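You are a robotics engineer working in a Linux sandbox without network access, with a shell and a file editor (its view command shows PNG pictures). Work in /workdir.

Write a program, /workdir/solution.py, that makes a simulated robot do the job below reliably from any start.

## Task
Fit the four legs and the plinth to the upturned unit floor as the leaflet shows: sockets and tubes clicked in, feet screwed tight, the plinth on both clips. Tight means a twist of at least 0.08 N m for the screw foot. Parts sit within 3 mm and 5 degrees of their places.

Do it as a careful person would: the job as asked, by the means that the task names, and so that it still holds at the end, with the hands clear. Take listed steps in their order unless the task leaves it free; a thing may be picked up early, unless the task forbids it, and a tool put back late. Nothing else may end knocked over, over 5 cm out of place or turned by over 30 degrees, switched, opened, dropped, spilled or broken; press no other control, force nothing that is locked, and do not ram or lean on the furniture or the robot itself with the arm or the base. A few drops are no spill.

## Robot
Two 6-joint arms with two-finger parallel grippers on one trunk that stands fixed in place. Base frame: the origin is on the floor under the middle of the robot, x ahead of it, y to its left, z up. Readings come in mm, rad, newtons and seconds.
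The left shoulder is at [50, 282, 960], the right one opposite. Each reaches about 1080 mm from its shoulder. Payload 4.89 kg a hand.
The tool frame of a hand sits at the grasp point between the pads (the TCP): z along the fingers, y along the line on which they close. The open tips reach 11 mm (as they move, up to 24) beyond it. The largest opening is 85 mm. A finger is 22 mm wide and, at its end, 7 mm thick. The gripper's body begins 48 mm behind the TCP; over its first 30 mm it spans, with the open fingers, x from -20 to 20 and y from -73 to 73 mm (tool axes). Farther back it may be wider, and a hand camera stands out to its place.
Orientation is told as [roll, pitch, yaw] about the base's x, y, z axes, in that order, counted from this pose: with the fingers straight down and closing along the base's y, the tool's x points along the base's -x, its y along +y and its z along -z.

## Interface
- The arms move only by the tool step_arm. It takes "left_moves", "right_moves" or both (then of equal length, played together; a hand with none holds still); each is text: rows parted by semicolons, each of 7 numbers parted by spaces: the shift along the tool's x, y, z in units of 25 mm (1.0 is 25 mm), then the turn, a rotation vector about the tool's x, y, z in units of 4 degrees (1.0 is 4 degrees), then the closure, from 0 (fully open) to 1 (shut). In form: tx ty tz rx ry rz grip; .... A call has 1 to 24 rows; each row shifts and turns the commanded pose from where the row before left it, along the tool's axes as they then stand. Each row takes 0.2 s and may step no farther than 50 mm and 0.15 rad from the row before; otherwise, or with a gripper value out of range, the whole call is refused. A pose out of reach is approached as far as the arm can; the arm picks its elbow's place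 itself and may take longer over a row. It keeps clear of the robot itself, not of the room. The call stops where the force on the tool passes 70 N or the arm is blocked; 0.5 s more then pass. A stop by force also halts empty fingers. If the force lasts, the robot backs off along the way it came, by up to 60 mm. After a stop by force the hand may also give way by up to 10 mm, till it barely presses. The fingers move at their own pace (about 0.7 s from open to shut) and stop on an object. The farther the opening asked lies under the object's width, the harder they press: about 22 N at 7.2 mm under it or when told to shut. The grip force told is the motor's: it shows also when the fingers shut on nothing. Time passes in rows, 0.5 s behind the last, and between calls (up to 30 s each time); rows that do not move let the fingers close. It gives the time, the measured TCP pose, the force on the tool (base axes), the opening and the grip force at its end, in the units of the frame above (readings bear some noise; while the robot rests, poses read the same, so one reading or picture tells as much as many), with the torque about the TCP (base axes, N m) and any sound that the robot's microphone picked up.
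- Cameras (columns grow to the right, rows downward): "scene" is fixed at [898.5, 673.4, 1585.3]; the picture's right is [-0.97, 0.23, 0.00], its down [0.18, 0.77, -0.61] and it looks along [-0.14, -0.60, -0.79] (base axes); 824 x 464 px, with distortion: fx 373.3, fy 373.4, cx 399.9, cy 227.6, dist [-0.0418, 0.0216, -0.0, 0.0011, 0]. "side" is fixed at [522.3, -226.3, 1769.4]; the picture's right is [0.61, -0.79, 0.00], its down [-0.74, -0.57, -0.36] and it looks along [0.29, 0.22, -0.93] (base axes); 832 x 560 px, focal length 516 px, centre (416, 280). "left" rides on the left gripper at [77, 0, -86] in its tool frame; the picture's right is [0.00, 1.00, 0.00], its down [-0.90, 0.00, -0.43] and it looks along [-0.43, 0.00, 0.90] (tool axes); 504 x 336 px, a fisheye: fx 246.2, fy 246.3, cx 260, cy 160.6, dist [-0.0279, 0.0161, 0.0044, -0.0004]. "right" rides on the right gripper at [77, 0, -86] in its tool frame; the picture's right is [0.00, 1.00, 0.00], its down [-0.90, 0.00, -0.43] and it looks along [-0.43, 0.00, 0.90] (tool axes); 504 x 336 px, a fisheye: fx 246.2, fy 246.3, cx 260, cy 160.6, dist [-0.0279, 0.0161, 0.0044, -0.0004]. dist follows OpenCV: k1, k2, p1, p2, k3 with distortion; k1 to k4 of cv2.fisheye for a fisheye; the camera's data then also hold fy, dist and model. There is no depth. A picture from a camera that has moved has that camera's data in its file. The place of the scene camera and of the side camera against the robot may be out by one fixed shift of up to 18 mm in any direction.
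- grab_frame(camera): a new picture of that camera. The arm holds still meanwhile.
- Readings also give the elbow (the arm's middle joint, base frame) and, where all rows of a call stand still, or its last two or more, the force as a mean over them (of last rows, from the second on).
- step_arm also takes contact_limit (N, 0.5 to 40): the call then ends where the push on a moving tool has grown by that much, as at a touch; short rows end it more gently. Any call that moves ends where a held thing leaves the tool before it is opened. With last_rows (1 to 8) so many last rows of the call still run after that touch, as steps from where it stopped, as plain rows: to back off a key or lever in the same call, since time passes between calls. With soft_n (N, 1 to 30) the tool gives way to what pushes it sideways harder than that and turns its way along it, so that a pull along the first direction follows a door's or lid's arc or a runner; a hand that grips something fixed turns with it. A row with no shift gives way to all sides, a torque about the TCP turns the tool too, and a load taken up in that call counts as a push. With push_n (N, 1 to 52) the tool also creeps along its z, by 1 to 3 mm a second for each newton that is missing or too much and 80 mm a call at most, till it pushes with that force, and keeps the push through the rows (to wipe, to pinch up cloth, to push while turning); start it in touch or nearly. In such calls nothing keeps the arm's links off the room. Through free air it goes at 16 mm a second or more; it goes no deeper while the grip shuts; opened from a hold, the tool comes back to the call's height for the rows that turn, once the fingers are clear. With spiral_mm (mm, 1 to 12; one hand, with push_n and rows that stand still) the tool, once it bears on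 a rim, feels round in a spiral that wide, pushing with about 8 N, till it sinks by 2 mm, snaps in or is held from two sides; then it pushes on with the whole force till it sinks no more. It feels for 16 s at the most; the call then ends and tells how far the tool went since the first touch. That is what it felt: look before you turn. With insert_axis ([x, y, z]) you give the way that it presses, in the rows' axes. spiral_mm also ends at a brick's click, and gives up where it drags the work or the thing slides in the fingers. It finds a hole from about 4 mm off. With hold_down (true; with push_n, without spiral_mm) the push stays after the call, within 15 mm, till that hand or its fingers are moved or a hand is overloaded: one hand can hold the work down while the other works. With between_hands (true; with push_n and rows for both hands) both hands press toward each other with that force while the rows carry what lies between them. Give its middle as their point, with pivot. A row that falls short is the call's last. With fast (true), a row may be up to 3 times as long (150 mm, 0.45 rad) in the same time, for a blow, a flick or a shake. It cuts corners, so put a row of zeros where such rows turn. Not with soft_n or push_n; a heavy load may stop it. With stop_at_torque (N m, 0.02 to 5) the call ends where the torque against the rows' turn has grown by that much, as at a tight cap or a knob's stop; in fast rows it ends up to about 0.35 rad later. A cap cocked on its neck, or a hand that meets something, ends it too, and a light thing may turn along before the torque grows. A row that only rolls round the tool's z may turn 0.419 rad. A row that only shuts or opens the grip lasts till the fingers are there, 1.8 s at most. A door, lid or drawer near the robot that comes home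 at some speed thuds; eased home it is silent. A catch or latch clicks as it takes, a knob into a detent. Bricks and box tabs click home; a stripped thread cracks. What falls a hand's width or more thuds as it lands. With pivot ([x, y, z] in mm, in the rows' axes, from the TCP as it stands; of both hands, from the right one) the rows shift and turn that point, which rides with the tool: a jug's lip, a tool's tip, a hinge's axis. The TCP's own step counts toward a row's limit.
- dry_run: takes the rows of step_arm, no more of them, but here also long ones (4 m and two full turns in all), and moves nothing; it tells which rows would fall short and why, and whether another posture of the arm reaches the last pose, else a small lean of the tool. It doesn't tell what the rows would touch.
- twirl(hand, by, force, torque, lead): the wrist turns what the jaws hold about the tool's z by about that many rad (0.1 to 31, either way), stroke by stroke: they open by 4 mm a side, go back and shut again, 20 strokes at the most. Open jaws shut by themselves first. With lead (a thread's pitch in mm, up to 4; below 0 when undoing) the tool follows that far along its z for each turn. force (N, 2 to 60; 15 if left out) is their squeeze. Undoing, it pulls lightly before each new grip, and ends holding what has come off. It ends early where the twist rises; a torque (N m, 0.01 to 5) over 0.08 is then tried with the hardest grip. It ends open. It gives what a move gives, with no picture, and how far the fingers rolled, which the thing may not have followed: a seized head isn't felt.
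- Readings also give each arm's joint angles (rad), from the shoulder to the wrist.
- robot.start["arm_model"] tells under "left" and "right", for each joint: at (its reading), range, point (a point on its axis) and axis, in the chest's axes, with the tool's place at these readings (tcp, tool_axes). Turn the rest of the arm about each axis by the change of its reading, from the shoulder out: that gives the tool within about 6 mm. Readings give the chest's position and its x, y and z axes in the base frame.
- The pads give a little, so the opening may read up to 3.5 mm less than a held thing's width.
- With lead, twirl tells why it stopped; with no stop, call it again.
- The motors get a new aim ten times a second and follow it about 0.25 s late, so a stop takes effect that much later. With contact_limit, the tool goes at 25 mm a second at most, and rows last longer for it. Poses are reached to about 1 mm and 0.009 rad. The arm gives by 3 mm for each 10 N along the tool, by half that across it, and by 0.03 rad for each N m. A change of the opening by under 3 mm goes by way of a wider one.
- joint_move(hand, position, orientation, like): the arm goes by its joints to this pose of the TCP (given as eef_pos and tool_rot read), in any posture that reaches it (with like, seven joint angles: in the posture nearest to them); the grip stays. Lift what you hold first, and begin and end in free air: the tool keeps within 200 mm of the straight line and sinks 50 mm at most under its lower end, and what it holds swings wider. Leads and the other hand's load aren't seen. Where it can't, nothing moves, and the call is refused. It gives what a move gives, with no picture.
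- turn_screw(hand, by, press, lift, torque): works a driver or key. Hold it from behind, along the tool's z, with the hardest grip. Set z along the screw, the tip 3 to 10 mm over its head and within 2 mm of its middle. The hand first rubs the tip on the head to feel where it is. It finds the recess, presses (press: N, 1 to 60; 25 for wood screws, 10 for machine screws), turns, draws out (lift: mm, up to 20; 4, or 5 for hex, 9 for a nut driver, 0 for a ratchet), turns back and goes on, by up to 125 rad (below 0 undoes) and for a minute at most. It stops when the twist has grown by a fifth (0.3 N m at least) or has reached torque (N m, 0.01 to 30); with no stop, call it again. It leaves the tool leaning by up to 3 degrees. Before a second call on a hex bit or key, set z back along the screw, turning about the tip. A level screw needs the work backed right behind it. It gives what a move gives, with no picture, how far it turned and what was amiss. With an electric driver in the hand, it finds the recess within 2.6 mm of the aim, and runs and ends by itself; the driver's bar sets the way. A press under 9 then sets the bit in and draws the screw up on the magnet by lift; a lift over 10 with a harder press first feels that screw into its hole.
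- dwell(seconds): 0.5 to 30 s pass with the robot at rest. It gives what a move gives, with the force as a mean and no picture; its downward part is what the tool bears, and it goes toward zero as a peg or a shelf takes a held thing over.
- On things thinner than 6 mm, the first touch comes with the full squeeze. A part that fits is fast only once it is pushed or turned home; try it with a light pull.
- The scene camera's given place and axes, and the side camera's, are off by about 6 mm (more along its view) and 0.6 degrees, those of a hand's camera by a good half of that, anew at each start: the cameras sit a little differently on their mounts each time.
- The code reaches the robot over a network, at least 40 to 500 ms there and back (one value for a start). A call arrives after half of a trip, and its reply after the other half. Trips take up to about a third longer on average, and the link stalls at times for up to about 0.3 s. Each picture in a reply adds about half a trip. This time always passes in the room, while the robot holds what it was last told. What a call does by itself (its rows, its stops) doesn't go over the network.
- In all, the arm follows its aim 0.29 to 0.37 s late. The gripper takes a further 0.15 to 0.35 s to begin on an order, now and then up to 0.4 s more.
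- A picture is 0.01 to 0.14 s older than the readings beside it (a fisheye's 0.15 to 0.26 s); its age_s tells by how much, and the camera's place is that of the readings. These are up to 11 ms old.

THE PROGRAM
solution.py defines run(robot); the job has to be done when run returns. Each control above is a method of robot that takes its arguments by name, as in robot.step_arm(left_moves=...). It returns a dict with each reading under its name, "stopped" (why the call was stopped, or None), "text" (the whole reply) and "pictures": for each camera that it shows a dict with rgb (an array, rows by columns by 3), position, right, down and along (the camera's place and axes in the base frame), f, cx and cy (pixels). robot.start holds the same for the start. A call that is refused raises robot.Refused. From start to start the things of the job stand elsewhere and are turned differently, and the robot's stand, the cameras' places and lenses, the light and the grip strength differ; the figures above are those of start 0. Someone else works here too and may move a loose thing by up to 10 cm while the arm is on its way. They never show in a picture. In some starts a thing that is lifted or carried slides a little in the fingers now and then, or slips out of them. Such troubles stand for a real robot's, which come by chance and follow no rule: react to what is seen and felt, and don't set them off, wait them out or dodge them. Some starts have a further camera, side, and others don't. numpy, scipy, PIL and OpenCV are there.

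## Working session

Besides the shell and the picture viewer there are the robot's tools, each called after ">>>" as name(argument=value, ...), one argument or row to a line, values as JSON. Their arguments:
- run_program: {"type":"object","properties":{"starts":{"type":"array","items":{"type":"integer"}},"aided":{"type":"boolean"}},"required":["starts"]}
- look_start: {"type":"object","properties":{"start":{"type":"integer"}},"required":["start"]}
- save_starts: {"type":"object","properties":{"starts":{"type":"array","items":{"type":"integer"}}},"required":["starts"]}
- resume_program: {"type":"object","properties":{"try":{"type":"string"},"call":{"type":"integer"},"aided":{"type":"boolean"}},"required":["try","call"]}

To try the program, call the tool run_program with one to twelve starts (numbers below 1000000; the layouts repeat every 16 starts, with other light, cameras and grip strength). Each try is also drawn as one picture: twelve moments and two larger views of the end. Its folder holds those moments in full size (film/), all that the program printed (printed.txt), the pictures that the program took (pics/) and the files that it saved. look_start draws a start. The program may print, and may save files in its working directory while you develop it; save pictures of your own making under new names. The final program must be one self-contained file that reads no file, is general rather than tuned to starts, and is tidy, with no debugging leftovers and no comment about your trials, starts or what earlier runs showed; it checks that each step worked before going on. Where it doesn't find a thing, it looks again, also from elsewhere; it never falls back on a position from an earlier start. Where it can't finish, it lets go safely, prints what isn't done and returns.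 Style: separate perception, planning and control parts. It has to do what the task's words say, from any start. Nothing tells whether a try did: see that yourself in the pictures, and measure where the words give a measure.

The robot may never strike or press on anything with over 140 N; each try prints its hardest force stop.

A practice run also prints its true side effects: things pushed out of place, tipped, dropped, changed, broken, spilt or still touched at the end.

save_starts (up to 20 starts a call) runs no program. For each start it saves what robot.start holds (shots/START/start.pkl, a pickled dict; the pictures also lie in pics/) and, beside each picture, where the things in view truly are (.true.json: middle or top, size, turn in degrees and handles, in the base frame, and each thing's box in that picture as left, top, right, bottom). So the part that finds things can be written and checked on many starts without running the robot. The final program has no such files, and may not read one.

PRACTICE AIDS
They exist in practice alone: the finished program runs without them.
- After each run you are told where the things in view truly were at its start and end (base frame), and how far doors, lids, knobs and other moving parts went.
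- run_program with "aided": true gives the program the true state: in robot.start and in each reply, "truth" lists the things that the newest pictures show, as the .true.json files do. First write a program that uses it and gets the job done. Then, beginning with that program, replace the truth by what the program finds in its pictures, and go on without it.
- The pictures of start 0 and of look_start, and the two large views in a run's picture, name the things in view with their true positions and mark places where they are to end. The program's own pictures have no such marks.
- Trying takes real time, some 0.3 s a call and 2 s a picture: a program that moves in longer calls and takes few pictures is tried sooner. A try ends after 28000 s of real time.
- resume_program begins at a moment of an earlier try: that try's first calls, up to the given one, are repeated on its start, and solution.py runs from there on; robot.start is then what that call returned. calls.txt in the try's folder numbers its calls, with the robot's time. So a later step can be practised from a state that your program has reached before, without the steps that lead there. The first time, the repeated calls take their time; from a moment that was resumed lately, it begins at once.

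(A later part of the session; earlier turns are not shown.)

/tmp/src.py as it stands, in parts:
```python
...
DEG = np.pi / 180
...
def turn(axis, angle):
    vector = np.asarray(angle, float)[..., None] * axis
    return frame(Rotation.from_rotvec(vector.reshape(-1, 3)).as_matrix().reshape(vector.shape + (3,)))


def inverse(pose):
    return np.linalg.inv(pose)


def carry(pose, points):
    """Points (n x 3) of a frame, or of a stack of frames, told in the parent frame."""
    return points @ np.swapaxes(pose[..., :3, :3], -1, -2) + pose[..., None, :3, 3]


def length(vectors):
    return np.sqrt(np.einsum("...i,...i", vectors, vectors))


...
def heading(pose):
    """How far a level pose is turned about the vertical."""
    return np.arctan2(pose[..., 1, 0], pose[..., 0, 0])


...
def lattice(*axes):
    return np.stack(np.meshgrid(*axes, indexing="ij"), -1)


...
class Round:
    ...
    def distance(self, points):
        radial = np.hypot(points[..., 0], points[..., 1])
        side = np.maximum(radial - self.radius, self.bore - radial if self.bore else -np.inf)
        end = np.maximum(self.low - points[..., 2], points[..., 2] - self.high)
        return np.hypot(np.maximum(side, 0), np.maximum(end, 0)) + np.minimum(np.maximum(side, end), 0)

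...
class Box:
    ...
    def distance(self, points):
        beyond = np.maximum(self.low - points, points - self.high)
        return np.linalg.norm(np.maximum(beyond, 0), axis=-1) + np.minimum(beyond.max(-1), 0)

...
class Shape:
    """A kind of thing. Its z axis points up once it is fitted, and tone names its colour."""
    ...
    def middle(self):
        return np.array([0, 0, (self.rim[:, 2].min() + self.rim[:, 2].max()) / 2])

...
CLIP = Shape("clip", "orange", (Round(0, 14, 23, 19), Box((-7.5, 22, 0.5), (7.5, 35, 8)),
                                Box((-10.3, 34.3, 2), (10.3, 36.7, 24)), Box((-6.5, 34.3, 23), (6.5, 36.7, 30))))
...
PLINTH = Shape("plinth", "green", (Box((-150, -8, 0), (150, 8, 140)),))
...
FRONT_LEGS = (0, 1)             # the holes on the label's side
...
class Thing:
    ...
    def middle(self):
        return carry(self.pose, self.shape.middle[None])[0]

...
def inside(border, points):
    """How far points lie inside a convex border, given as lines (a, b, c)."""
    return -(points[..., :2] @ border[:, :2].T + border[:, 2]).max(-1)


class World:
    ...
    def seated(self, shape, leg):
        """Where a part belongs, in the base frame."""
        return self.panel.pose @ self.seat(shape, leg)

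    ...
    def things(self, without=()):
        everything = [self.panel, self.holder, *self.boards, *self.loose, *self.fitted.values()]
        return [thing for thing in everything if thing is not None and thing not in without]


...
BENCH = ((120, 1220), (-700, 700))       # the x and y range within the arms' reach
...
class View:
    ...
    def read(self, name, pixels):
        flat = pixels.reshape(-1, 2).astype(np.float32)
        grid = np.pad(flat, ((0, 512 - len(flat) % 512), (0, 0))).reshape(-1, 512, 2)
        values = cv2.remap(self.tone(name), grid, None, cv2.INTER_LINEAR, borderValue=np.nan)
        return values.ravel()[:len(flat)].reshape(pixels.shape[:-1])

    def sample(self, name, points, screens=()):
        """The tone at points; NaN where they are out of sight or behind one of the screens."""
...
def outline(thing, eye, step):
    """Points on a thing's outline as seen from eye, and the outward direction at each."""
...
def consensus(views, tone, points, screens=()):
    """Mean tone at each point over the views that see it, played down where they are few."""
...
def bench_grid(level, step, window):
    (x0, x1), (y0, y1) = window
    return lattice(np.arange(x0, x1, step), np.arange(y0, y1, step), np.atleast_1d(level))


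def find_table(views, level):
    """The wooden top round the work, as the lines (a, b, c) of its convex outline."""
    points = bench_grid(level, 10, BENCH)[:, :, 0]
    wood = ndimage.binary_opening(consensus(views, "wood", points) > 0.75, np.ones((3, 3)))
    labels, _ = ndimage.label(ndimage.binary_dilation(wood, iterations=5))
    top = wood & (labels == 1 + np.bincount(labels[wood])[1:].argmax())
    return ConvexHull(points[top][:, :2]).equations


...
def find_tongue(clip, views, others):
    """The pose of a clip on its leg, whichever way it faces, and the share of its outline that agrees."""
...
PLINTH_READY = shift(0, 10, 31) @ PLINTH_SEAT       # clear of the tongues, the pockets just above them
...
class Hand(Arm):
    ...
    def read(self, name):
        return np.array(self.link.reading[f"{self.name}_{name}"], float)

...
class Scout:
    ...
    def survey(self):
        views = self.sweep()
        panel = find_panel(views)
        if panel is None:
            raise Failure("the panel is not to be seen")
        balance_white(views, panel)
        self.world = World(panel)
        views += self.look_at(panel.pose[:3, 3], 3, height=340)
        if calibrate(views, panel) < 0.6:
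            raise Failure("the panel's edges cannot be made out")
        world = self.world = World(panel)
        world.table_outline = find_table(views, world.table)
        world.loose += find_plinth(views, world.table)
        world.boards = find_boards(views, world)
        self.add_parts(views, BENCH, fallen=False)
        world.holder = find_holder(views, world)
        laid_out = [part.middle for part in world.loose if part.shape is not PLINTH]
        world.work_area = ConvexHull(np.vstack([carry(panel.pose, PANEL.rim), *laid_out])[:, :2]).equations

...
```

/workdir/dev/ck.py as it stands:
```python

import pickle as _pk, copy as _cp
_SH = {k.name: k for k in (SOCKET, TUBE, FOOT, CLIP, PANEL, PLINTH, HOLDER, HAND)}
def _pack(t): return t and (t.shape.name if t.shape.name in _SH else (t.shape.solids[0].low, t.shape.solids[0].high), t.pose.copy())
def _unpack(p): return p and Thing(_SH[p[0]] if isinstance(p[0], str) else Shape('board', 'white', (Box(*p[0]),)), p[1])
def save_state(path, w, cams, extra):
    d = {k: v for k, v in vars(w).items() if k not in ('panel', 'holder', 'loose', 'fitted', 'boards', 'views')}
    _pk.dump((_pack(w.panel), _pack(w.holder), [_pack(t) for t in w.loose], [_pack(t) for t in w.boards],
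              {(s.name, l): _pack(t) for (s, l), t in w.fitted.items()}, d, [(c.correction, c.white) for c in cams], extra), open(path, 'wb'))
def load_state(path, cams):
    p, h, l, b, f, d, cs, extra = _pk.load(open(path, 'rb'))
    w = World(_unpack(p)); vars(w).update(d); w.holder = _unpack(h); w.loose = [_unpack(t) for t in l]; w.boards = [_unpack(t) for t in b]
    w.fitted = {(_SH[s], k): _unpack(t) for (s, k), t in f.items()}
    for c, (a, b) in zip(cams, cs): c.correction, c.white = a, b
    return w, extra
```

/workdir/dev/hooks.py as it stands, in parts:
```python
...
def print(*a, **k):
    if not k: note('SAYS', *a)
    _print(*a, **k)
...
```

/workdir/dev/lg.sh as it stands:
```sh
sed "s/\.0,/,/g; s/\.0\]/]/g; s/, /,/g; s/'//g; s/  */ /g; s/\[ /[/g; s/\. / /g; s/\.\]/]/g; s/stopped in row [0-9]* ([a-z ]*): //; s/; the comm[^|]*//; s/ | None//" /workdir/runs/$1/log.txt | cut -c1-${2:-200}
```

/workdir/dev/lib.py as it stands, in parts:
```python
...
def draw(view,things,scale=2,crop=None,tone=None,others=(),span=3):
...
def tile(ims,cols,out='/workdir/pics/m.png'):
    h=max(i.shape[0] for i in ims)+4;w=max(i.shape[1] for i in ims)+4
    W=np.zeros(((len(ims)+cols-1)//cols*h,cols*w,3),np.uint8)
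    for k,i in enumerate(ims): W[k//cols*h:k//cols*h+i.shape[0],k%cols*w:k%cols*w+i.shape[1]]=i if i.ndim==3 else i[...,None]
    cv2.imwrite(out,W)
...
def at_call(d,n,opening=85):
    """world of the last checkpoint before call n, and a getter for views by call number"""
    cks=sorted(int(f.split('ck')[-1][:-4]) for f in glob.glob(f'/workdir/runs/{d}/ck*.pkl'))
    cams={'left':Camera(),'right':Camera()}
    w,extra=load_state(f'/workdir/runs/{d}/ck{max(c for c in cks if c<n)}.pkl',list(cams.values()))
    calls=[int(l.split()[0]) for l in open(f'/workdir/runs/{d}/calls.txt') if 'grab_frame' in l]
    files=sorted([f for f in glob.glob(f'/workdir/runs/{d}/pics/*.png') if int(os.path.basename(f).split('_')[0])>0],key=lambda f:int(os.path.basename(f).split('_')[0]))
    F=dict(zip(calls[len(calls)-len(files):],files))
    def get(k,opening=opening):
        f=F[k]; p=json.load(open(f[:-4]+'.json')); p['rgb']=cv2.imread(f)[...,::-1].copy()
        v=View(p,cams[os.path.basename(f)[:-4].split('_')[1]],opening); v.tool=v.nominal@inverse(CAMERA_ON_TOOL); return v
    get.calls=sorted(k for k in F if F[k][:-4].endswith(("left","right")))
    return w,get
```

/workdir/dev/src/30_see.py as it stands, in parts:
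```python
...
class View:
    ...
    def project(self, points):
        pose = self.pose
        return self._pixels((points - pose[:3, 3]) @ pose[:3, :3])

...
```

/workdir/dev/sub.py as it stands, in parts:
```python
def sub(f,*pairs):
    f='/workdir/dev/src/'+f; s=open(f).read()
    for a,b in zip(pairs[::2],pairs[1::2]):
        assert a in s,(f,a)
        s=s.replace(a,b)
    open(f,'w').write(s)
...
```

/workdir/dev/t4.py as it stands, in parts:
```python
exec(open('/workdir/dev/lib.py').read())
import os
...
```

View /workdir/pics/m.png

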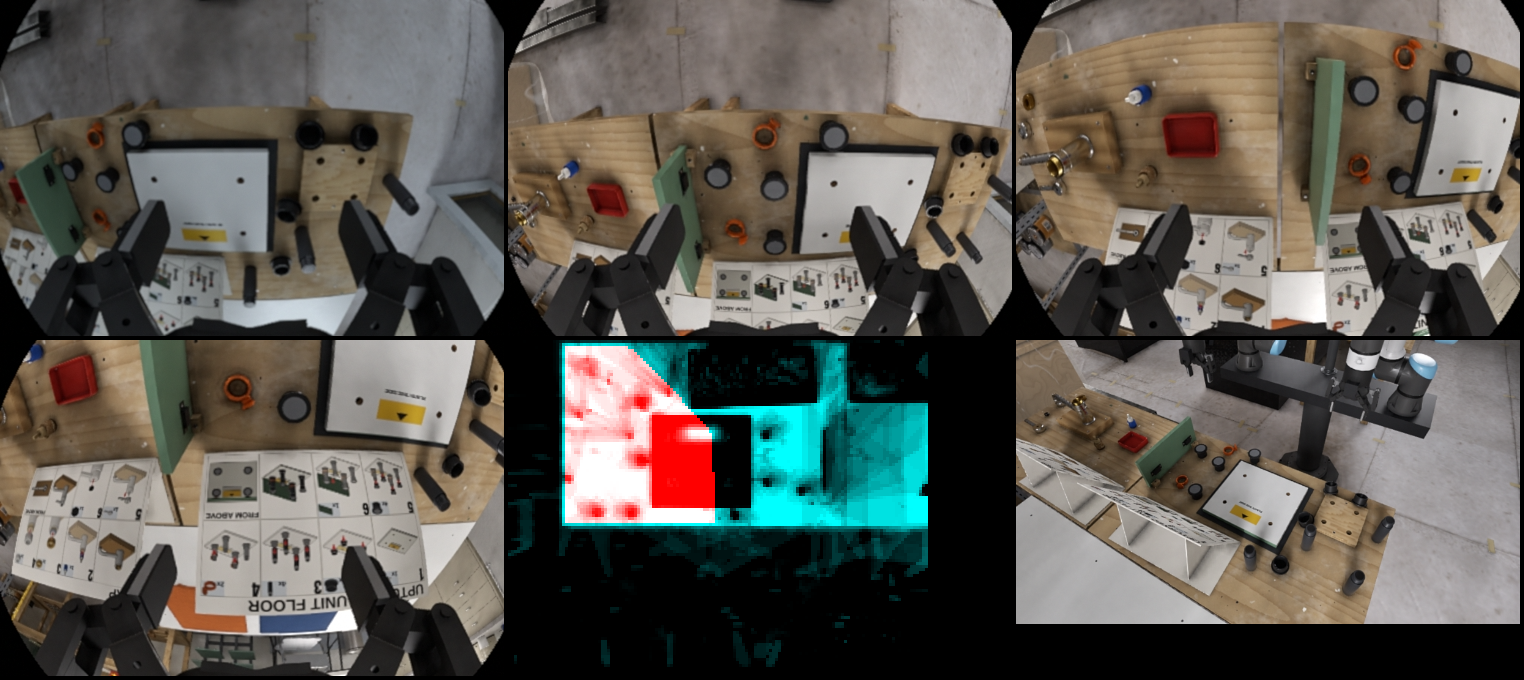

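```bash
cd /workdir; cat > /tmp/e.py <<'E'
exec(open('/workdir/dev/sub.py').read())
sub('30_see', '''def find_table(views, level):
    """The wooden top round the work, as the lines (a, b, c) of its convex outline."""
    points = bench_grid(level, 10, BENCH)[:, :, 0]
    wood = ndimage.binary_opening(consensus(views, "wood", points) > 0.75, np.ones((3, 3)))
    labels, _ = ndimage.label(ndimage.binary_dilation(wood, iterations=5))
    top = wood & (labels == 1 + np.bincount(labels[wood])[1:].argmax())
    return ConvexHull(points[top][:, :2]).equations
''', '''def find_table(views, world):
    """The wooden top all round the panel, as the lines (a, b, c) of its convex outline."""
    points = bench_grid(world.table, 10, BENCH)[:, :, 0]
    covered = world.panel.distance(points) < 15
    top = covered | ndimage.binary_opening(consensus(views, "wood", points) > 0.75, np.ones((3, 3)))
    labels, _ = ndimage.label(ndimage.binary_dilation(top, iterations=5))
    return ConvexHull(points[top & (labels == labels[covered][0])][:, :2]).equations
''')
sub('60_job', 'find_table(views, world.table)', 'find_table(views, world)')
E
cat dev/sub.py; python /tmp/e.py; cat > dev/q1.py <<'E'
exec(open('/workdir/dev/lib.py').read())
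ims=[]
for d in sorted(glob.glob('runs/029_*')):
    d=d[5:]
    c=min(int(f.split('ck')[-1][:-4]) for f in glob.glob(f'runs/{d}/ck*.pkl'))
    w,get=at_call(d,c+1)
    V=[get(k) for k in get.calls if k<=c]
    pts=bench_grid(w.table,10,BENCH)[:,:,0]
    wood=consensus(V,'wood',pts)
    new=find_table(V,w)
    im=np.dstack([wood*255,(inside(w.table_outline,pts)>0)*100+wood*100,(inside(new,pts)>0)*255]).astype(np.uint8)
    for p in w.loose:
        i,j=((p.middle[:2]-pts[0,0,:2])/10).round().astype(int); im[i-1:i+2,j-1:j+2]=(0,255,0)
    im=cv2.resize(im[::-1,::-1],None,fx=2.5,fy=2.5,interpolation=cv2.INTER_NEAREST)
    cv2.putText(im,d[4:],(5,260),0,.6,(255,255,255)); ims.append(im)
tile(ims,4)
E
python dev/q1.py; bash dev/lg.sh 029_start270 260 | grep -v " see \| held \| press \|panel True" | sed -n '/fit the clip/,$p' | head -120
```

```text
def sub(f,*pairs):
    f='/workdir/dev/src/'+f; s=open(f).read()
    for a,b in zip(pairs[::2],pairs[1::2]):
        assert a in s,(f,a)
        s=s.replace(a,b)
    open(f,'w').write(s)
def between(f,a,b,new):
    f='/workdir/dev/src/'+f; s=open(f).read(); i=s.index(a); j=s.index(b,i+1) if b else len(s)
    open(f,'w').write(s[:i]+new+s[j:])
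[320 t583] STEP fit the clip of leg 1
[320 t583] PICK clip [828 -306 737] T1 right lean 8 cost 2.0 open 62.0
[343 t622] STEP fit the clip of leg 2
[343 t622] PICK clip [805 -208 737] T2 right lean -8 cost 2.3 open 62.0
[364 t652] STEP fit the foot of leg 1
[364 t652] PICK foot [629 -329 740] T0 right lean 0 cost 0.9 open 72.0
[385 t682] STEP tighten the foot of leg 1
[433 t776] turns right 0 90:0 90:2 90:3 90:2 90:1 90:-1 90:3 90:1 90:0 90:5 90:1 90:14 20:11 20:11
[439 t789] onleg foot 0 (np.float64(0.74),foot [824 -50 869] err[-0.4 -0 -0.5] T1/0)
[439 t789] STEP turn the clip of leg 1 outward
[447 t811] clip 84.9 clip [831 -50 785] err[0.2 -0.4 -0.1] T0/0 dyaw0.5
[463 t837] turns right 0 75:11
[463 t837] STEP turn the clip of leg 1 outward
[470 t853] clip 9.2 clip [825 -57 785] err[0.2 1 0.1] T0/0 dyaw-1.3
[487 t880] turns right 0 9:12
[487 t880] STEP turn the clip of leg 1 outward
[494 t895] clip 2.1 clip [825 -57 785] err[-0.3 1.2 -0.4] T0/1 dyaw0.6
[494 t895] STEP fit the foot of leg 3
[494 t895] PICK foot [605 -204 740] T0 left lean 0 cost 0.9 open 72.0
[513 t929] ! the force on the tool changed by as much as was asked; the c 
[516 t933] STEP tighten the foot of leg 3
[563 t1026] turns left 0 90:-2 90:-1 90:-1 90:1 90:0 90:-1 90:1 90:3 90:1 90:1 90:-1 90:10 20:13 20:14
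[569 t1040] onleg foot 2 (np.float64(0.78),foot [817 93 869] err[0.1 -0.5 -0.3] T1/0)
[569 t1040] STEP fit the foot of leg 2
[569 t1040] PICK foot [725 -215 741] T0 right lean 0 cost 0.8 open 72.0
[583 t1065] SAYS Setback: the part slipped out of the fingers
[600 t1105] onleg foot 0 (np.float64(0.65),foot [825 -50 870] err[-0.2 0.9 1.2] T0/1)
[600 t1105] onleg tube 1 (np.float64(0.64),tube [634 -58 807] err[0.2 0.2 -1 ] T0/0)
[600 t1105] onleg clip 1 (np.float64(0.75),clip [639 -53 784] err[1.2 1 -0.6] T0/0 dyaw0.4)
[600 t1105] onleg foot 1 None
[600 t1105] onleg foot 2 (np.float64(0.78),foot [818 94 869] err[0.7 -0.2 -0.3] T0/0)
[600 t1105] onleg tube 3 (np.float64(0.78),tube [628 86 807] err[-0 -0.2 -1.3] T0/0)
[600 t1105] onleg foot 3 None
[600 t1105] checked panel [726 18 731] err[1.2 0.1 -0.2] T0/0 dyaw0.4 s0 s2 s1 s3 t0 t2 t1 t3 c0 c1 f0 f2
[617 t1148] again [646 -76 936] [0,0,0,1,0] []
[630 t1182] onleg foot 0 (np.float64(0.62),foot [825 -50 870] err[-0 0.9 0.5] T0/1)
[630 t1182] onleg tube 1 (np.float64(0.67),tube [634 -58 807] err[0.4 0.1 -1.1] T0/0)
[630 t1182] onleg clip 1 (np.float64(0.73),clip [639 -53 785] err[1.1 0.8 -0.4] T0/0 dyaw-0.5)
[630 t1182] onleg foot 1 None
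[630 t1182] onleg foot 2 (np.float64(0.74),foot [817 94 869] err[0.5 -0.2 -0.2] T0/0)
[630 t1182] onleg tube 3 (np.float64(0.8),tube [628 86 807] err[-0.1 -0.2 -1.2] T0/0)
[630 t1182] onleg foot 3 None
[630 t1182] checked panel [726 18 731] err[1.2 0.1 -0.2] T0/0 dyaw0.4 s0 s2 s1 s3 t0 t2 t1 t3 c0 c1 f0 f2
[653 t1210] search [0,0,0,0,0] [foot [890 -248 744] err[1.1 0.4 -0.6] T79/79]
[653 t1210] STEP fit the foot of leg 2
[653 t1210] PICK foot [731 -330 740] T1 right lean 8 cost 0.8 open 72.0
[675 t1247] STEP tighten the foot of leg 2
[724 t1347] turns right 0 90:4 90:4 90:6 90:-2 90:2 90:2 90:5 90:2 90:-2 90:2 90:3 90:13 20:12 20:6 90:19 20:15 20:14
[732 t1365] onleg foot 1 (np.float64(0.77),foot [634 -58 868] err[-0 -0.3 -0.6] T0/0)
[732 t1365] STEP turn the clip of leg 2 outward
[739 t1382] clip 325.3 clip [631 -63 785] err[0.5 0.7 -0.3] T0/0 dyaw0.7
[761 t1422] turns right 0 270:19 45:11
[761 t1422] STEP turn the clip of leg 2 outward
[767 t1435] clip 10.5 clip [635 -64 785] err[0.2 0.3 -0.1] T0/0 dyaw0.9
[782 t1461] turns right 0 10:8
[782 t1461] STEP turn the clip of leg 2 outward
[788 t1470] clip -0.3 clip [634 -64 785] err[0.1 1 -0.3] T0/0 dyaw0.1
[788 t1470] STEP fit the foot of leg 4
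[788 t1470] PICK foot [890 -248 744] T79 right lean 48 cost 2.4 open 72.0
[809 t1504] STEP tighten the foot of leg 4
[857 t1598] turns right 0 90:4 90:7 90:4 90:4 90:6 90:0 90:0 90:4 90:3 90:1 90:6 90:10 20:10 20:12
[864 t1612] onleg foot 3 (np.float64(0.68),foot [626 85 869] err[0.7 0.3 -1.1] T1/1)
[864 t1612] STEP hang the plinth on its clips
[864 t1612] PICK plinth [761 -404 796] T0 right lean 0 cost 0.6 open 32.0
[886 t1663] plinth plinth [727 -105 841] err[1.3 -0 -0.1] T0/0 dyaw0.3 -> plinth [727 -105 841] err[1.1 0 -0.3] T0/0 dyaw0.2
[888 t1668] ! the force on the tool changed by as much as was asked; the 
[888 t1668] feel 2.0 True [1.73 -1.39 -1.04] [-0.2 0.1 -5.1]
[890 t1672] ! the force on the tool changed by as much as was asked; the 
[890 t1672] feel 4.0 True [-0.45 0.16 3.06] [-0.7 -1.7 -1.7]
[892 t1676] STEP check the finished work
[907 t1716] onleg foot 0 (np.float64(0.48),foot [824 -50 870] err[-0.2 1 0.9] T0/0)
[907 t1716] onleg foot 1 (np.float64(0.55),foot [634 -57 869] err[0.3 0.9 -0.1] T1/0)
[907 t1716] onleg foot 2 (np.float64(0.69),foot [818 94 869] err[0.6 -0.2 0.1] T0/0)
[907 t1716] onleg foot 3 (np.float64(0.68),foot [626 86 869] err[0.8 0.6 -0.9] T0/1)
[907 t1716] checked panel [726 18 731] err[1.2 0.1 -0.2] T0/0 dyaw0.3 s0 s2 s1 s3 t0 t2 t1 t3 c0 c1 f0 f2 f1 f3 pNone
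[907 t1716] plinth plinth [731 -95 810] err[1.8 -0.8 -0.2] T0/0 dyaw-0.7 -> plinth [730 -94 810] err[1.1 0.1 -0.4] T0/0 dyaw-0.3
[910 t1722] FINAL c[-1.2 0.8 0 ]T0y1 c[-7.4 -2.4 0 ]T0y48 f[0.4 -0.7 -1 ]T0 f[-1.4 0.8 -1 ]T0 f[-1.5 0.4 -1 ]T0 f[2.6 1.6 0 ]T1 p[-0.1 -0.9 0 ]T0y1 s[0.4 -0.7 0 ]T0 s[-1.4 0.8 0 ]T0 s[-1.6 -0.6 0 ]T0 s[0.6 0.6 0 ]T1 t[0.4 -0.7 0.5]T0 t[-1.4 0.8 0.5]T0 t[-1.6 -
[910 t1722] SAYS Done: the four legs and the plinth are fitted.
[910 t1722] ENDTraceback (most recent call last):
  File "/tmp/e.py", line 2, in <module>
    sub('30_see', '''def find_table(views, level):
    ~~~^^^^^^^^^^^^^^^^^^^^^^^^^^^^^^^^^^^^^^^^^^^
        """The wooden top round the work, as the lines (a, b, c) of its convex outline."""
        ^^^^^^^^^^^^^^^^^^^^^^^^^^^^^^^^^^^^^^^^^^^^^^^^^^^^^^^^^^^^^^^^^^^^^^^^^^^^^^^^^^
    ...<11 lines>...
        return ConvexHull(points[top & (labels == labels[covered][0])][:, :2]).equations
        ^^^^^^^^^^^^^^^^^^^^^^^^^^^^^^^^^^^^^^^^^^^^^^^^^^^^^^^^^^^^^^^^^^^^^^^^^^^^^^^^
    ''')
    ^^^^
  File "<string>", line 2, in sub
FileNotFoundError: [Errno 2] No such file or directory: '/workdir/dev/src/30_see'
Traceback (most recent call last):
  File "/workdir/dev/q1.py", line 10, in <module>
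    new=find_table(V,w)
  File "src", line 765, in find_table
  File "src", line 743, in consensus
  File "src", line 524, in sample
  File "src", line 473, in project
TypeError: unsupported operand type(s) for -: 'World' and 'float'
```

View /workdir/pics/m.png

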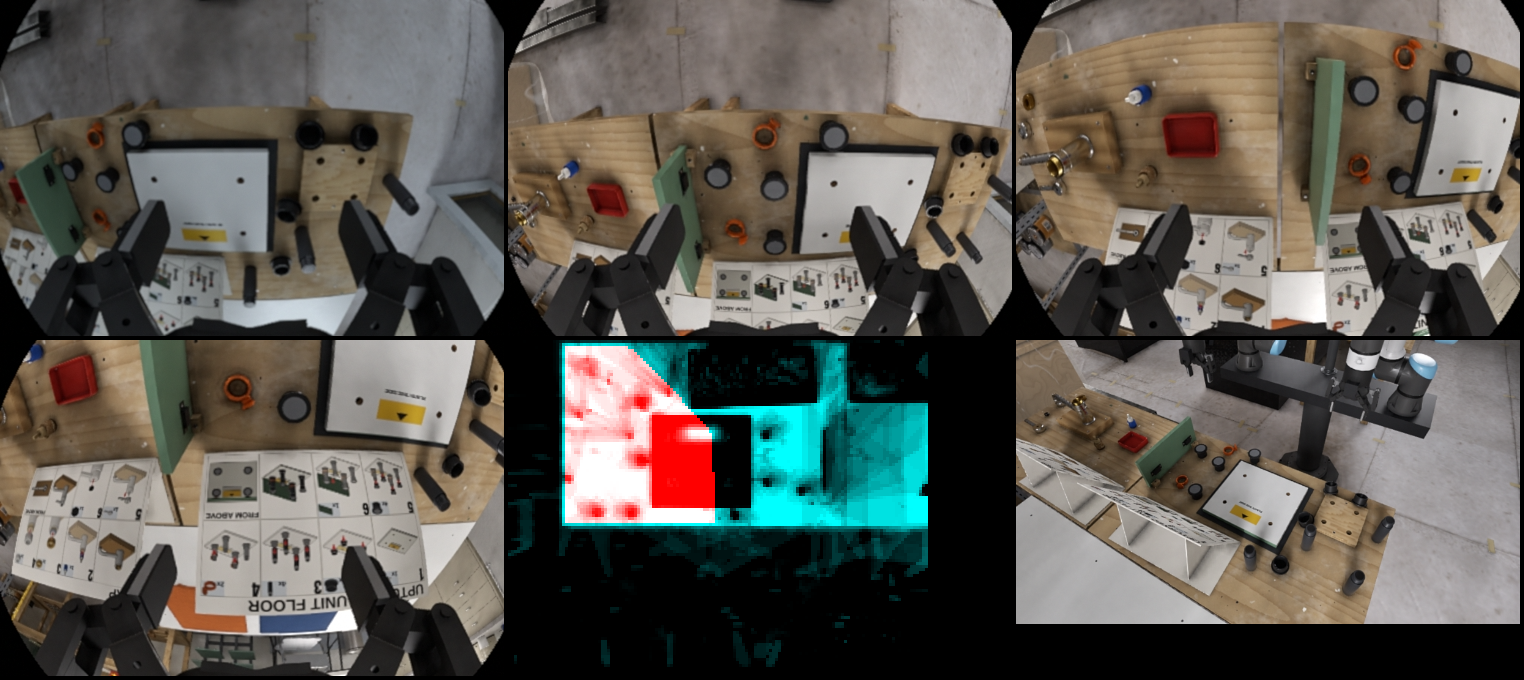

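```bash
cd /workdir; sed -i "s/'30_see'/'30_see.py'/; s/'60_job'/'60_job.py'/" /tmp/e.py; python /tmp/e.py; python dev/q1.py; cat > dev/q2.py <<'E'
exec(open('/workdir/dev/lib.py').read())
d='029_start270'
w,get=at_call(d,870)
clip=w.fitted[CLIP,0]; ims=[]
for k in get.calls:
    if k<488: continue
    v=get(k); u=v.project(carry(clip.pose,np.array([[0,10,10.]])))[0]
    if not(30<u[0]<470 and 30<u[1]<300) or v.free[int(u[1]),int(u[0])]==0: continue
    r=int(70*250/length(v.eye-clip.middle))
    im=draw(v,[clip],scale=150/(2*r),crop=(u[0]-r,u[1]-r,u[0]+r,u[1]+r)).copy()
    cv2.putText(im,str(k),(2,14),0,.5,(0,255,255)); ims.append(im)
print(len(ims)); tile(ims[:60],10,'/workdir/pics/m2.png')
E
python dev/q2.py
```

```text
48
```

View /workdir/pics/m.png

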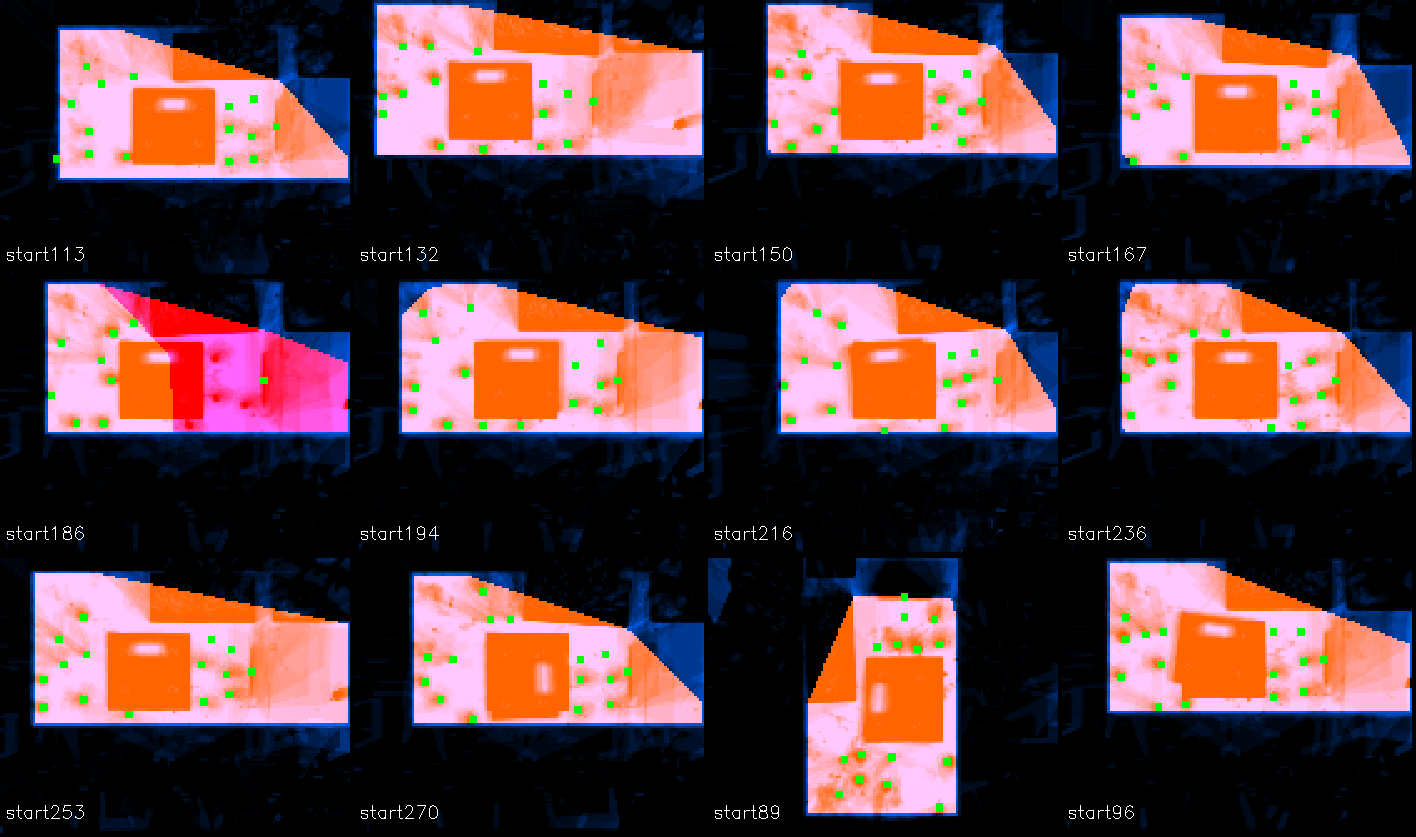

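View /workdir/pics/m2.png

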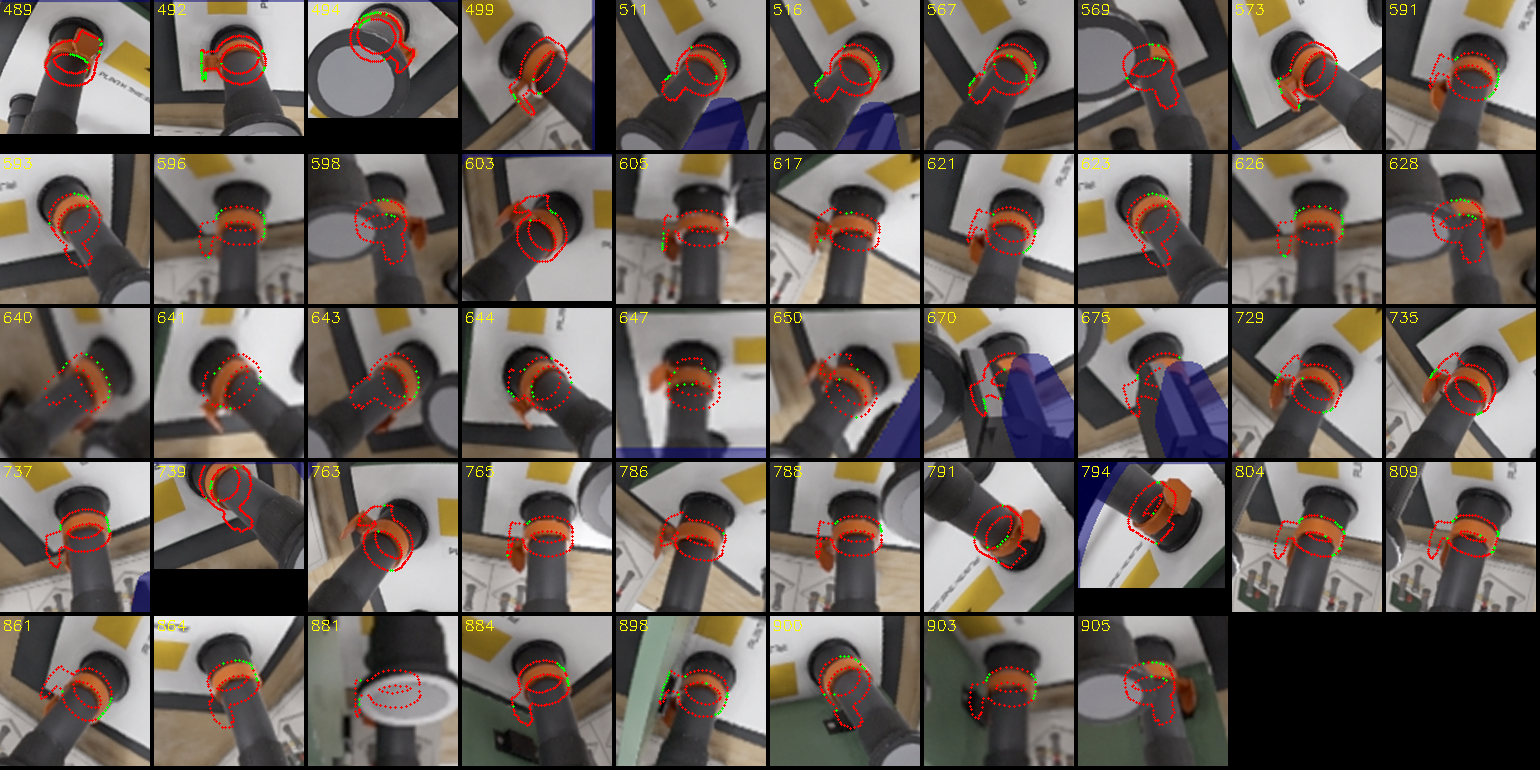

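```bash
cd /workdir; cat > dev/q2.py <<'E'
exec(open('/workdir/dev/lib.py').read())
for d in sorted(glob.glob('runs/029_*')):
    d=d[5:]
    L=open(f'runs/{d}/log.txt').read().splitlines()
    pl=[int(l[1:].split()[0]) for l in L if '  plinth plinth' in l]
    if len(pl)<2: continue
    for n,cnt,held in ((pl[0],3,1),(pl[-1],6,0)):
        w,get=at_call(d,n)
        V=[get(k) for k in [k for k in get.calls if k<=n][-cnt:]]
        out=[]
        for leg in FRONT_LEGS:
            clip=w.fitted[CLIP,leg]
            if held: w.loose=[Thing(PLINTH,w.panel.pose@PLINTH_READY)]
            others=w.things([clip])
            base=w.seated(CLIP,leg)
            ang=np.arange(-180,180,6)
            poses=base@turn(Z,ang*DEG)
            tongue=lattice((-8,0,8),(35.5,),(6,14,22)).reshape(-1,3)
            arm=lattice((-5,0,5),(27,31,34),(8,)).reshape(-1,3)
            s=consensus(V,'orange',carry(poses,tongue),others).mean(1)
            s2=consensus(V,'orange',carry(poses,arm),others).mean(1)
            pose,a=find_tongue(Thing(CLIP,base),V,others)
            out.append(f"best {ang[s.argmax()]:4d} {s.max():.2f} at0 {s[30]:.2f} | arm {ang[s2.argmax()]:4d} {s2.max():.2f} {s2[30]:.2f} | fit {heading(inverse(base)@pose)/DEG:5.1f} {a:.2f}")
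        print(d[9:],held,' || '.join(out))
E
python dev/q2.py; for d in runs/029_*; do bash dev/lg.sh ${d#runs/} 330 | grep FINAL | cut -d' ' -f4- ; done
```

```text
113 1 best  -12 0.12 at0 0.11 | arm   -6 0.18 0.16 | fit   2.7 0.54 || best   18 0.40 at0 0.35 | arm   12 0.57 0.42 | fit  11.2 0.36
113 0 best   84 0.22 at0 0.20 | arm -126 0.45 0.25 | fit  87.5 0.56 || best  162 0.31 at0 0.14 | arm  168 0.41 0.32 | fit 162.4 0.47
132 1 best  -12 0.29 at0 0.28 | arm    0 0.32 0.32 | fit   0.6 0.83 || best   30 0.32 at0 0.28 | arm   12 0.42 0.31 | fit  25.5 0.56
132 0 best -120 0.34 at0 0.13 | arm   -6 0.52 0.38 | fit -123.2 0.51 || best -132 0.19 at0 0.07 | arm -132 0.28 0.27 | fit -131.3 0.61
150 1 best   -6 0.10 at0 0.09 | arm    0 0.29 0.29 | fit   1.2 0.74 || best    6 0.48 at0 0.33 | arm   12 0.63 0.44 | fit   0.6 0.93
150 0 best -144 0.18 at0 0.10 | arm -126 0.31 0.24 | fit -148.0 0.43 || best  144 0.36 at0 0.06 | arm  132 0.59 0.27 | fit 141.7 0.56
167 1 best  -12 0.18 at0 0.16 | arm   -6 0.32 0.29 | fit  -0.3 0.86 || best   24 0.25 at0 0.12 | arm   12 0.45 0.21 | fit  26.9 0.40
167 0 best  138 0.21 at0 0.01 | arm   -6 0.33 0.31 | fit 137.5 0.50 || best  126 0.43 at0 0.04 | arm  126 0.62 0.30 | fit 129.2 0.57
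194 1 best    0 0.28 at0 0.28 | arm    0 0.33 0.33 | fit   0.3 0.88 || best    6 0.56 at0 0.55 | arm   12 0.66 0.57 | fit   0.0 0.89
194 0 best -144 0.25 at0 0.13 | arm -150 0.41 0.26 | fit -145.6 0.44 || best  144 0.34 at0 0.07 | arm    6 0.55 0.43 | fit 142.2 0.56
216 1 best    0 0.23 at0 0.23 | arm    0 0.33 0.33 | fit   1.0 0.81 || best    0 0.57 at0 0.57 | arm   12 0.66 0.57 | fit  -0.2 0.84
216 0 best   -6 0.18 at0 0.15 | arm -132 0.32 0.16 | fit  -1.2 0.77 || best  108 0.20 at0 0.15 | arm    6 0.49 0.46 | fit 107.1 0.46
236 1 best   -6 0.18 at0 0.17 | arm   -6 0.29 0.29 | fit   0.3 0.83 || best    6 0.56 at0 0.50 | arm    6 0.63 0.50 | fit   0.2 0.92
236 0 best   -6 0.21 at0 0.16 | arm   -6 0.29 0.24 | fit   0.1 0.72 || best  144 0.35 at0 0.14 | arm  132 0.60 0.37 | fit 142.4 0.54
253 1 best    0 0.25 at0 0.25 | arm    0 0.36 0.36 | fit   1.0 0.92 || best   78 0.22 at0 0.18 | arm    6 0.32 0.24 | fit  76.7 0.30
253 0 best -126 0.26 at0 0.04 | arm  -12 0.45 0.34 | fit -122.5 0.58 || best  120 0.27 at0 0.01 | arm  114 0.41 0.27 | fit 119.0 0.53
270 1 best   60 0.29 at0 0.00 | arm   60 0.20 0.00 | fit  60.0 0.56 || best    6 0.45 at0 0.44 | arm    6 0.57 0.57 | fit   3.0 0.65
270 0 best   42 0.53 at0 0.00 | arm   48 0.53 0.00 | fit  49.2 0.75 || best  150 0.24 at0 0.19 | arm    6 0.69 0.65 | fit 149.8 0.47
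89 1 best -180 0.00 at0 0.00 | arm -180 0.00 0.00 | fit  -0.0 0.36 || best   78 0.22 at0 0.00 | arm   84 0.26 0.00 | fit  77.9 0.49
89 0 best  150 0.15 at0 0.11 | arm    0 0.41 0.41 | fit 146.6 0.53 || best  102 0.24 at0 0.23 | arm    0 0.48 0.48 | fit 103.9 0.51
96 1 best    0 0.30 at0 0.30 | arm    0 0.33 0.33 | fit   2.4 0.80 || best   12 0.58 at0 0.56 | arm   12 0.65 0.48 | fit   0.6 0.83
96 0 best -138 0.24 at0 0.19 | arm   -6 0.52 0.51 | fit -137.1 0.53 || best  114 0.24 at0 0.15 | arm  114 0.50 0.44 | fit 112.9 0.49
c[0 -1 0]T0y0 c[0 -1 0]T0y1 f[0 -1 -1]T0 f[0 -2 -1]T0 f[-0 0 -1]T0 f[-0 -1 -1]T0 p[-1 -1 0]T0y0 s[0 -1 0]T0 s[-0 0 0]T0 s[-0 -1 0]T0 s[0 0 0]T0 t[0 -1 0.5]T0 t[-0 0 0.5]T0 t[-0 -1 0.5]T0 t[0 0 0.5]T0
c[0.9 -0.2 0 ]T0y0 c[1 -1.4 0 ]T0y0 f[0.3 0.5 -1 ]T0 f[0.6 -1.7 -1 ]T0 f[-0.4 0.7 -1 ]T0 f[-1.2 -0.8 -1 ]T0 p[0.8 -0.9 0 ]T0y0 s[0.4 -0.7 0 ]T0 s[-0.2 -0.3 0 ]T0 s[-0.3 -0.5 0 ]T0 s[0.3 0.5 0 ]T0 t[0.4 -0.7 0.5]T0 t[-0.3 -0.5 0.5]T0 t[-0.4 0.7 0.5]T0 t[0.3 0.5 0.5]T0
c[-1.1 -2.1 0 ]T0y1 c[-1.6 0.4 0 ]T0y1 f[0.5 1.1 -1 ]T0 f[-0 -0.6 -1 ]T0 f[-1 0.5 -1 ]T0 f[-1.5 -1.1 -1 ]T0 p[-1.8 -0.7 0 ]T0y1 s[0 -1.6 0 ]T0 s[-0.5 -1.1 0 ]T0 s[-1 0.5 0 ]T0 s[0.6 0.1 0 ]T0 t[-0 -0.6 0.5]T0 t[-0.5 -1.1 0.5]T0 t[-1 0.5 0.5]T0 t[0.5 1.1 0.5]T0
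c[0 -1 0]T0y0 c[0 -1 0]T0y1 f[0 0 -1]T0 f[0 0 -1]T0 f[-0 0 -1]T0 f[-0 0 -1]T0 p[-2 0 0]T0y0 s[-0 0 0]T0 s[-0 0 0]T0 s[0 0 0]T0 s[0 0 0]T0 t[-0 0 0.5]T0 t[-0 0 0.5]T0 t[0 0 0.5]T0 t[0 0 0.5]T0
c[159.5 -60.1 -50 ]T0y151 c[204.8 44 -50 ]T0y36 f[36.9 -83.1 -129 ]T0 f[112.1 62.4 -129 ]T0 f[132.8 47.7 -129 ]T0 f[244.9 33.3 -129 ]T0 p[401.3 -46.7 -14 ]T0y-84 s[0 -0.3 0 ]T0 s[-0 0.3 0 ]T0 s[-0 0.5 0 ]T0 s[-1 -0.6 0 ]T0 t[0 -0.3 0.5]T0 t[0.1 -0.5 0.5]T0 t[-0 0.3 0.5]T0 t[-1 -0.6 0.5]T0
c[-0.2 -1 0 ]T0y0 c[0.1 0.2 0 ]T0y0 f[0.6 -1 -1 ]T0 f[1.1 0 -1 ]T0 f[1.5 0.2 -1 ]T0 f[-0.1 0.1 -1 ]T0 p[0.4 -1.1 0 ]T0y0 s[0.6 -1 0 ]T0 s[1.2 -1 0 ]T0 s[-0.1 0.1 0 ]T0 s[0.5 0.1 0 ]T0 t[0.6 -1 0.5]T0 t[-0.1 0.1 0.5]T0 t[1.1 0 0.5]T0 t[1.5 0.2 0.5]T0
c[1 -1 0]T0y-1 c[1 -2 0]T0y0 f[1 0 -1]T0 f[1 -2 -1]T0 f[-0 0 -1]T0 f[-0 -1 -1]T0 p[1 -1 0]T0y0 s[1 -1 0]T0 s[-0 0 0]T0 s[-0 -1 0]T0 s[1 0 0]T0 t[1 -1 0.5]T0 t[-0 0 0.5]T0 t[-0 -1 0.5]T0 t[1 0 0.5]T0
c[-0.7 -0.5 0 ]T0y0 c[-1.3 -0.3 0 ]T1y0 f[-0.3 1.2 -1 ]T1 f[-0.8 1.4 0 ]T1 f[-1.3 0.5 -1 ]T0 f[-1.7 -1.3 -1 ]T1 p[-1.8 -0.9 0 ]T0y0 s[-0.2 0.2 0 ]T1 s[-0.2 -0.5 0 ]T0 s[-0.8 0.4 0 ]T1 s[-0.8 -0.3 0 ]T1 t[-0.2 0.2 0.5]T1 t[-0.8 1.4 0.5]T1 t[-0.8 -0.3 0.5]T1 t[-1.3 0.5 0.5]T0
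c[0 -0.9 0 ]T0y0 c[-0.3 0.1 0 ]T0y0 f[0.1 0.1 -1 ]T0 f[0.4 0.1 -1 ]T0 f[-0.1 -0.1 -1 ]T0 f[-0.4 -0.1 -1 ]T0 p[0.1 0.2 0 ]T0y0 s[-0.1 -0.1 0 ]T0 s[-0.4 -0.1 0 ]T0 s[0.1 0.1 0 ]T0 s[0.4 0.1 0 ]T0 t[-0.1 -0.1 0.5]T0 t[-0.4 -0.1 0.5]T0 t[0.1 0.1 0.5]T0 t[0.4 0.1 0.5]T0
c[-1.2 0.8 0 ]T0y1 c[-7.4 -2.4 0 ]T0y48 f[0.4 -0.7 -1 ]T0 f[-1.4 0.8 -1 ]T0 f[-1.5 0.4 -1 ]T0 f[2.6 1.6 0 ]T1 p[-0.1 -0.9 0 ]T0y1 s[0.4 -0.7 0 ]T0 s[-1.4 0.8 0 ]T0 s[-1.6 -0.6 0 ]T0 s[0.6 0.6 0 ]T1 t[0.4 -0.7 0.5]T0 t[-1.4 0.8 0.5]T0 t[-1.6 -0.6 0.5]T0 t[1.6 1.6 0.5]T1
c[-0.2 -1 -0 ]T0y1 c[-0.6 0.5 -0 ]T0y1 f[0.5 1.1 -1 ]T0 f[1 -0.5 -1 ]T0 f[-0.6 -0.1 -1 ]T0 f[-1 1.5 -1 ]T0 p[-1.9 0.3 -0 ]T0y0 s[1 -0.5 0 ]T0 s[-0.6 -0.1 0 ]T0 s[-1 1.5 0 ]T0 s[0.5 1.1 0 ]T0 t[1 -0.5 0.5]T0 t[-0.6 -0.1 0.5]T0 t[-1 1.5 0.5]T0 t[0.5 1.1 0.5]T0
c[0.2 -1.7 0 ]T1y-1 c[1.2 0.4 0 ]T0y-1 f[0.1 1 -1 ]T0 f[0.1 -0.9 -1 ]T0 f[0.4 -3 0 ]T1 f[1.1 0.2 -1 ]T0 p[0.1 -1.2 0 ]T0y-1 s[0.1 -0.9 0 ]T0 s[0.8 -0.8 0 ]T1 s[0.1 1 0 ]T0 s[1.1 0.2 0 ]T0 t[0.1 -0.9 0.5]T0 t[1.1 -1.7 0.5]T1 t[0.1 1 0.5]T0 t[1.1 0.2 0.5]T0
```

```bash
cd /workdir; cat > dev/q2.py <<'E'
exec(open('/workdir/dev/lib.py').read())
COLLAR=Shape('collar','orange',CLIP.solids[:1])
for d in sorted(glob.glob('runs/029_*')):
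    d=d[5:]
    L=open(f'runs/{d}/log.txt').read().splitlines()
    pl=[int(l[1:].split()[0]) for l in L if '  plinth plinth' in l]
    if len(pl)<2: continue
    for n,cnt,held in ((pl[0],3,1),(pl[-1],6,0)):
        w,get=at_call(d,n)
        V=[get(k) for k in [k for k in get.calls if k<=n][-cnt:]]
        out=[]
        for leg in FRONT_LEGS:
            clip=w.fitted[CLIP,leg]
            if held: w.loose=[Thing(PLINTH,w.panel.pose@PLINTH_READY)]
            base=w.seated(CLIP,leg)
            others=w.things([clip])+[Thing(COLLAR,base)]
            for pts in (lattice((-5,0,5),(27,30,33),(2,5)).reshape(-1,3),):
              for a in (0,25,-25):
                v=np.array([x.sample('orange',carry(base@turn(Z,a*DEG),pts),others) for x in V])
                out.append(f"{np.isfinite(v).sum():3d} {np.nanmean(v):.2f}")
            out.append('|')
        print(d[9:].rjust(3),held,'  '.join(out))
E
python dev/q2.py
```

```text
113 1   8 0.86    0 nan   24 0.07  |   42 0.54   52 0.13   34 0.20  |
113 0  29 0.53   24 0.05   46 0.04  |   19 0.86   38 0.06    9 0.21  |
132 1  18 0.97    6 0.40   30 0.02  |   36 0.54   49 0.13   18 0.29  |
132 0  43 0.72   15 0.32   64 0.12  |   44 0.57   42 0.05   37 0.23  |
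150 1  18 0.97   13 0.10   18 0.04  |   28 0.91   42 0.24   16 0.17  |
150 0  22 0.64   25 0.08   33 0.11  |   49 0.58   49 0.15   36 0.08  |
167 1  18 0.98   18 0.02   31 0.08  |   36 0.51   49 0.23   35 0.09  |
167 0  48 0.47   54 0.09   50 0.09  |   42 0.61   62 0.12   26 0.19  |
194 1  18 1.00   13 0.22   18 0.12  |   28 0.99   36 0.21   16 0.44  |
194 0  22 0.72   17 0.12   32 0.17  |   49 0.72   45 0.15   36 0.28  |
216 1  18 1.00    8 0.37   18 0.09  |   30 0.96   36 0.25   17 0.35  |
216 0  15 0.68   25 0.04   45 0.11  |   50 0.69   71 0.08   34 0.34  |
236 1  18 1.00   10 0.10   18 0.05  |   28 0.96   44 0.19   16 0.31  |
236 0  22 0.63   22 0.08   33 0.11  |   47 0.60   45 0.11   35 0.15  |
253 1  18 0.99   18 0.18   31 0.04  |   18 0.85   30 0.15   18 0.11  |
253 0  38 0.76   26 0.13   41 0.20  |   37 0.60   35 0.09   43 0.14  |
270 1  13 0.00    0 nan   18 0.00  |   31 0.90   35 0.53   20 0.05  |
270 0  36 0.00   23 0.16   51 0.00  |   50 0.82   74 0.23   36 0.22  |
 89 1   0 nan    0 nan    0 nan  |    0 nan    0 nan    0 nan  |
 89 0  36 0.78   38 0.08   47 0.16  |   51 0.68   69 0.08   51 0.22  |
 96 1  18 0.89   10 0.50   22 0.00  |   29 0.89   52 0.15   15 0.31  |
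 96 0  54 0.77   50 0.15   56 0.16  |   32 0.77   41 0.14   20 0.10  |
```

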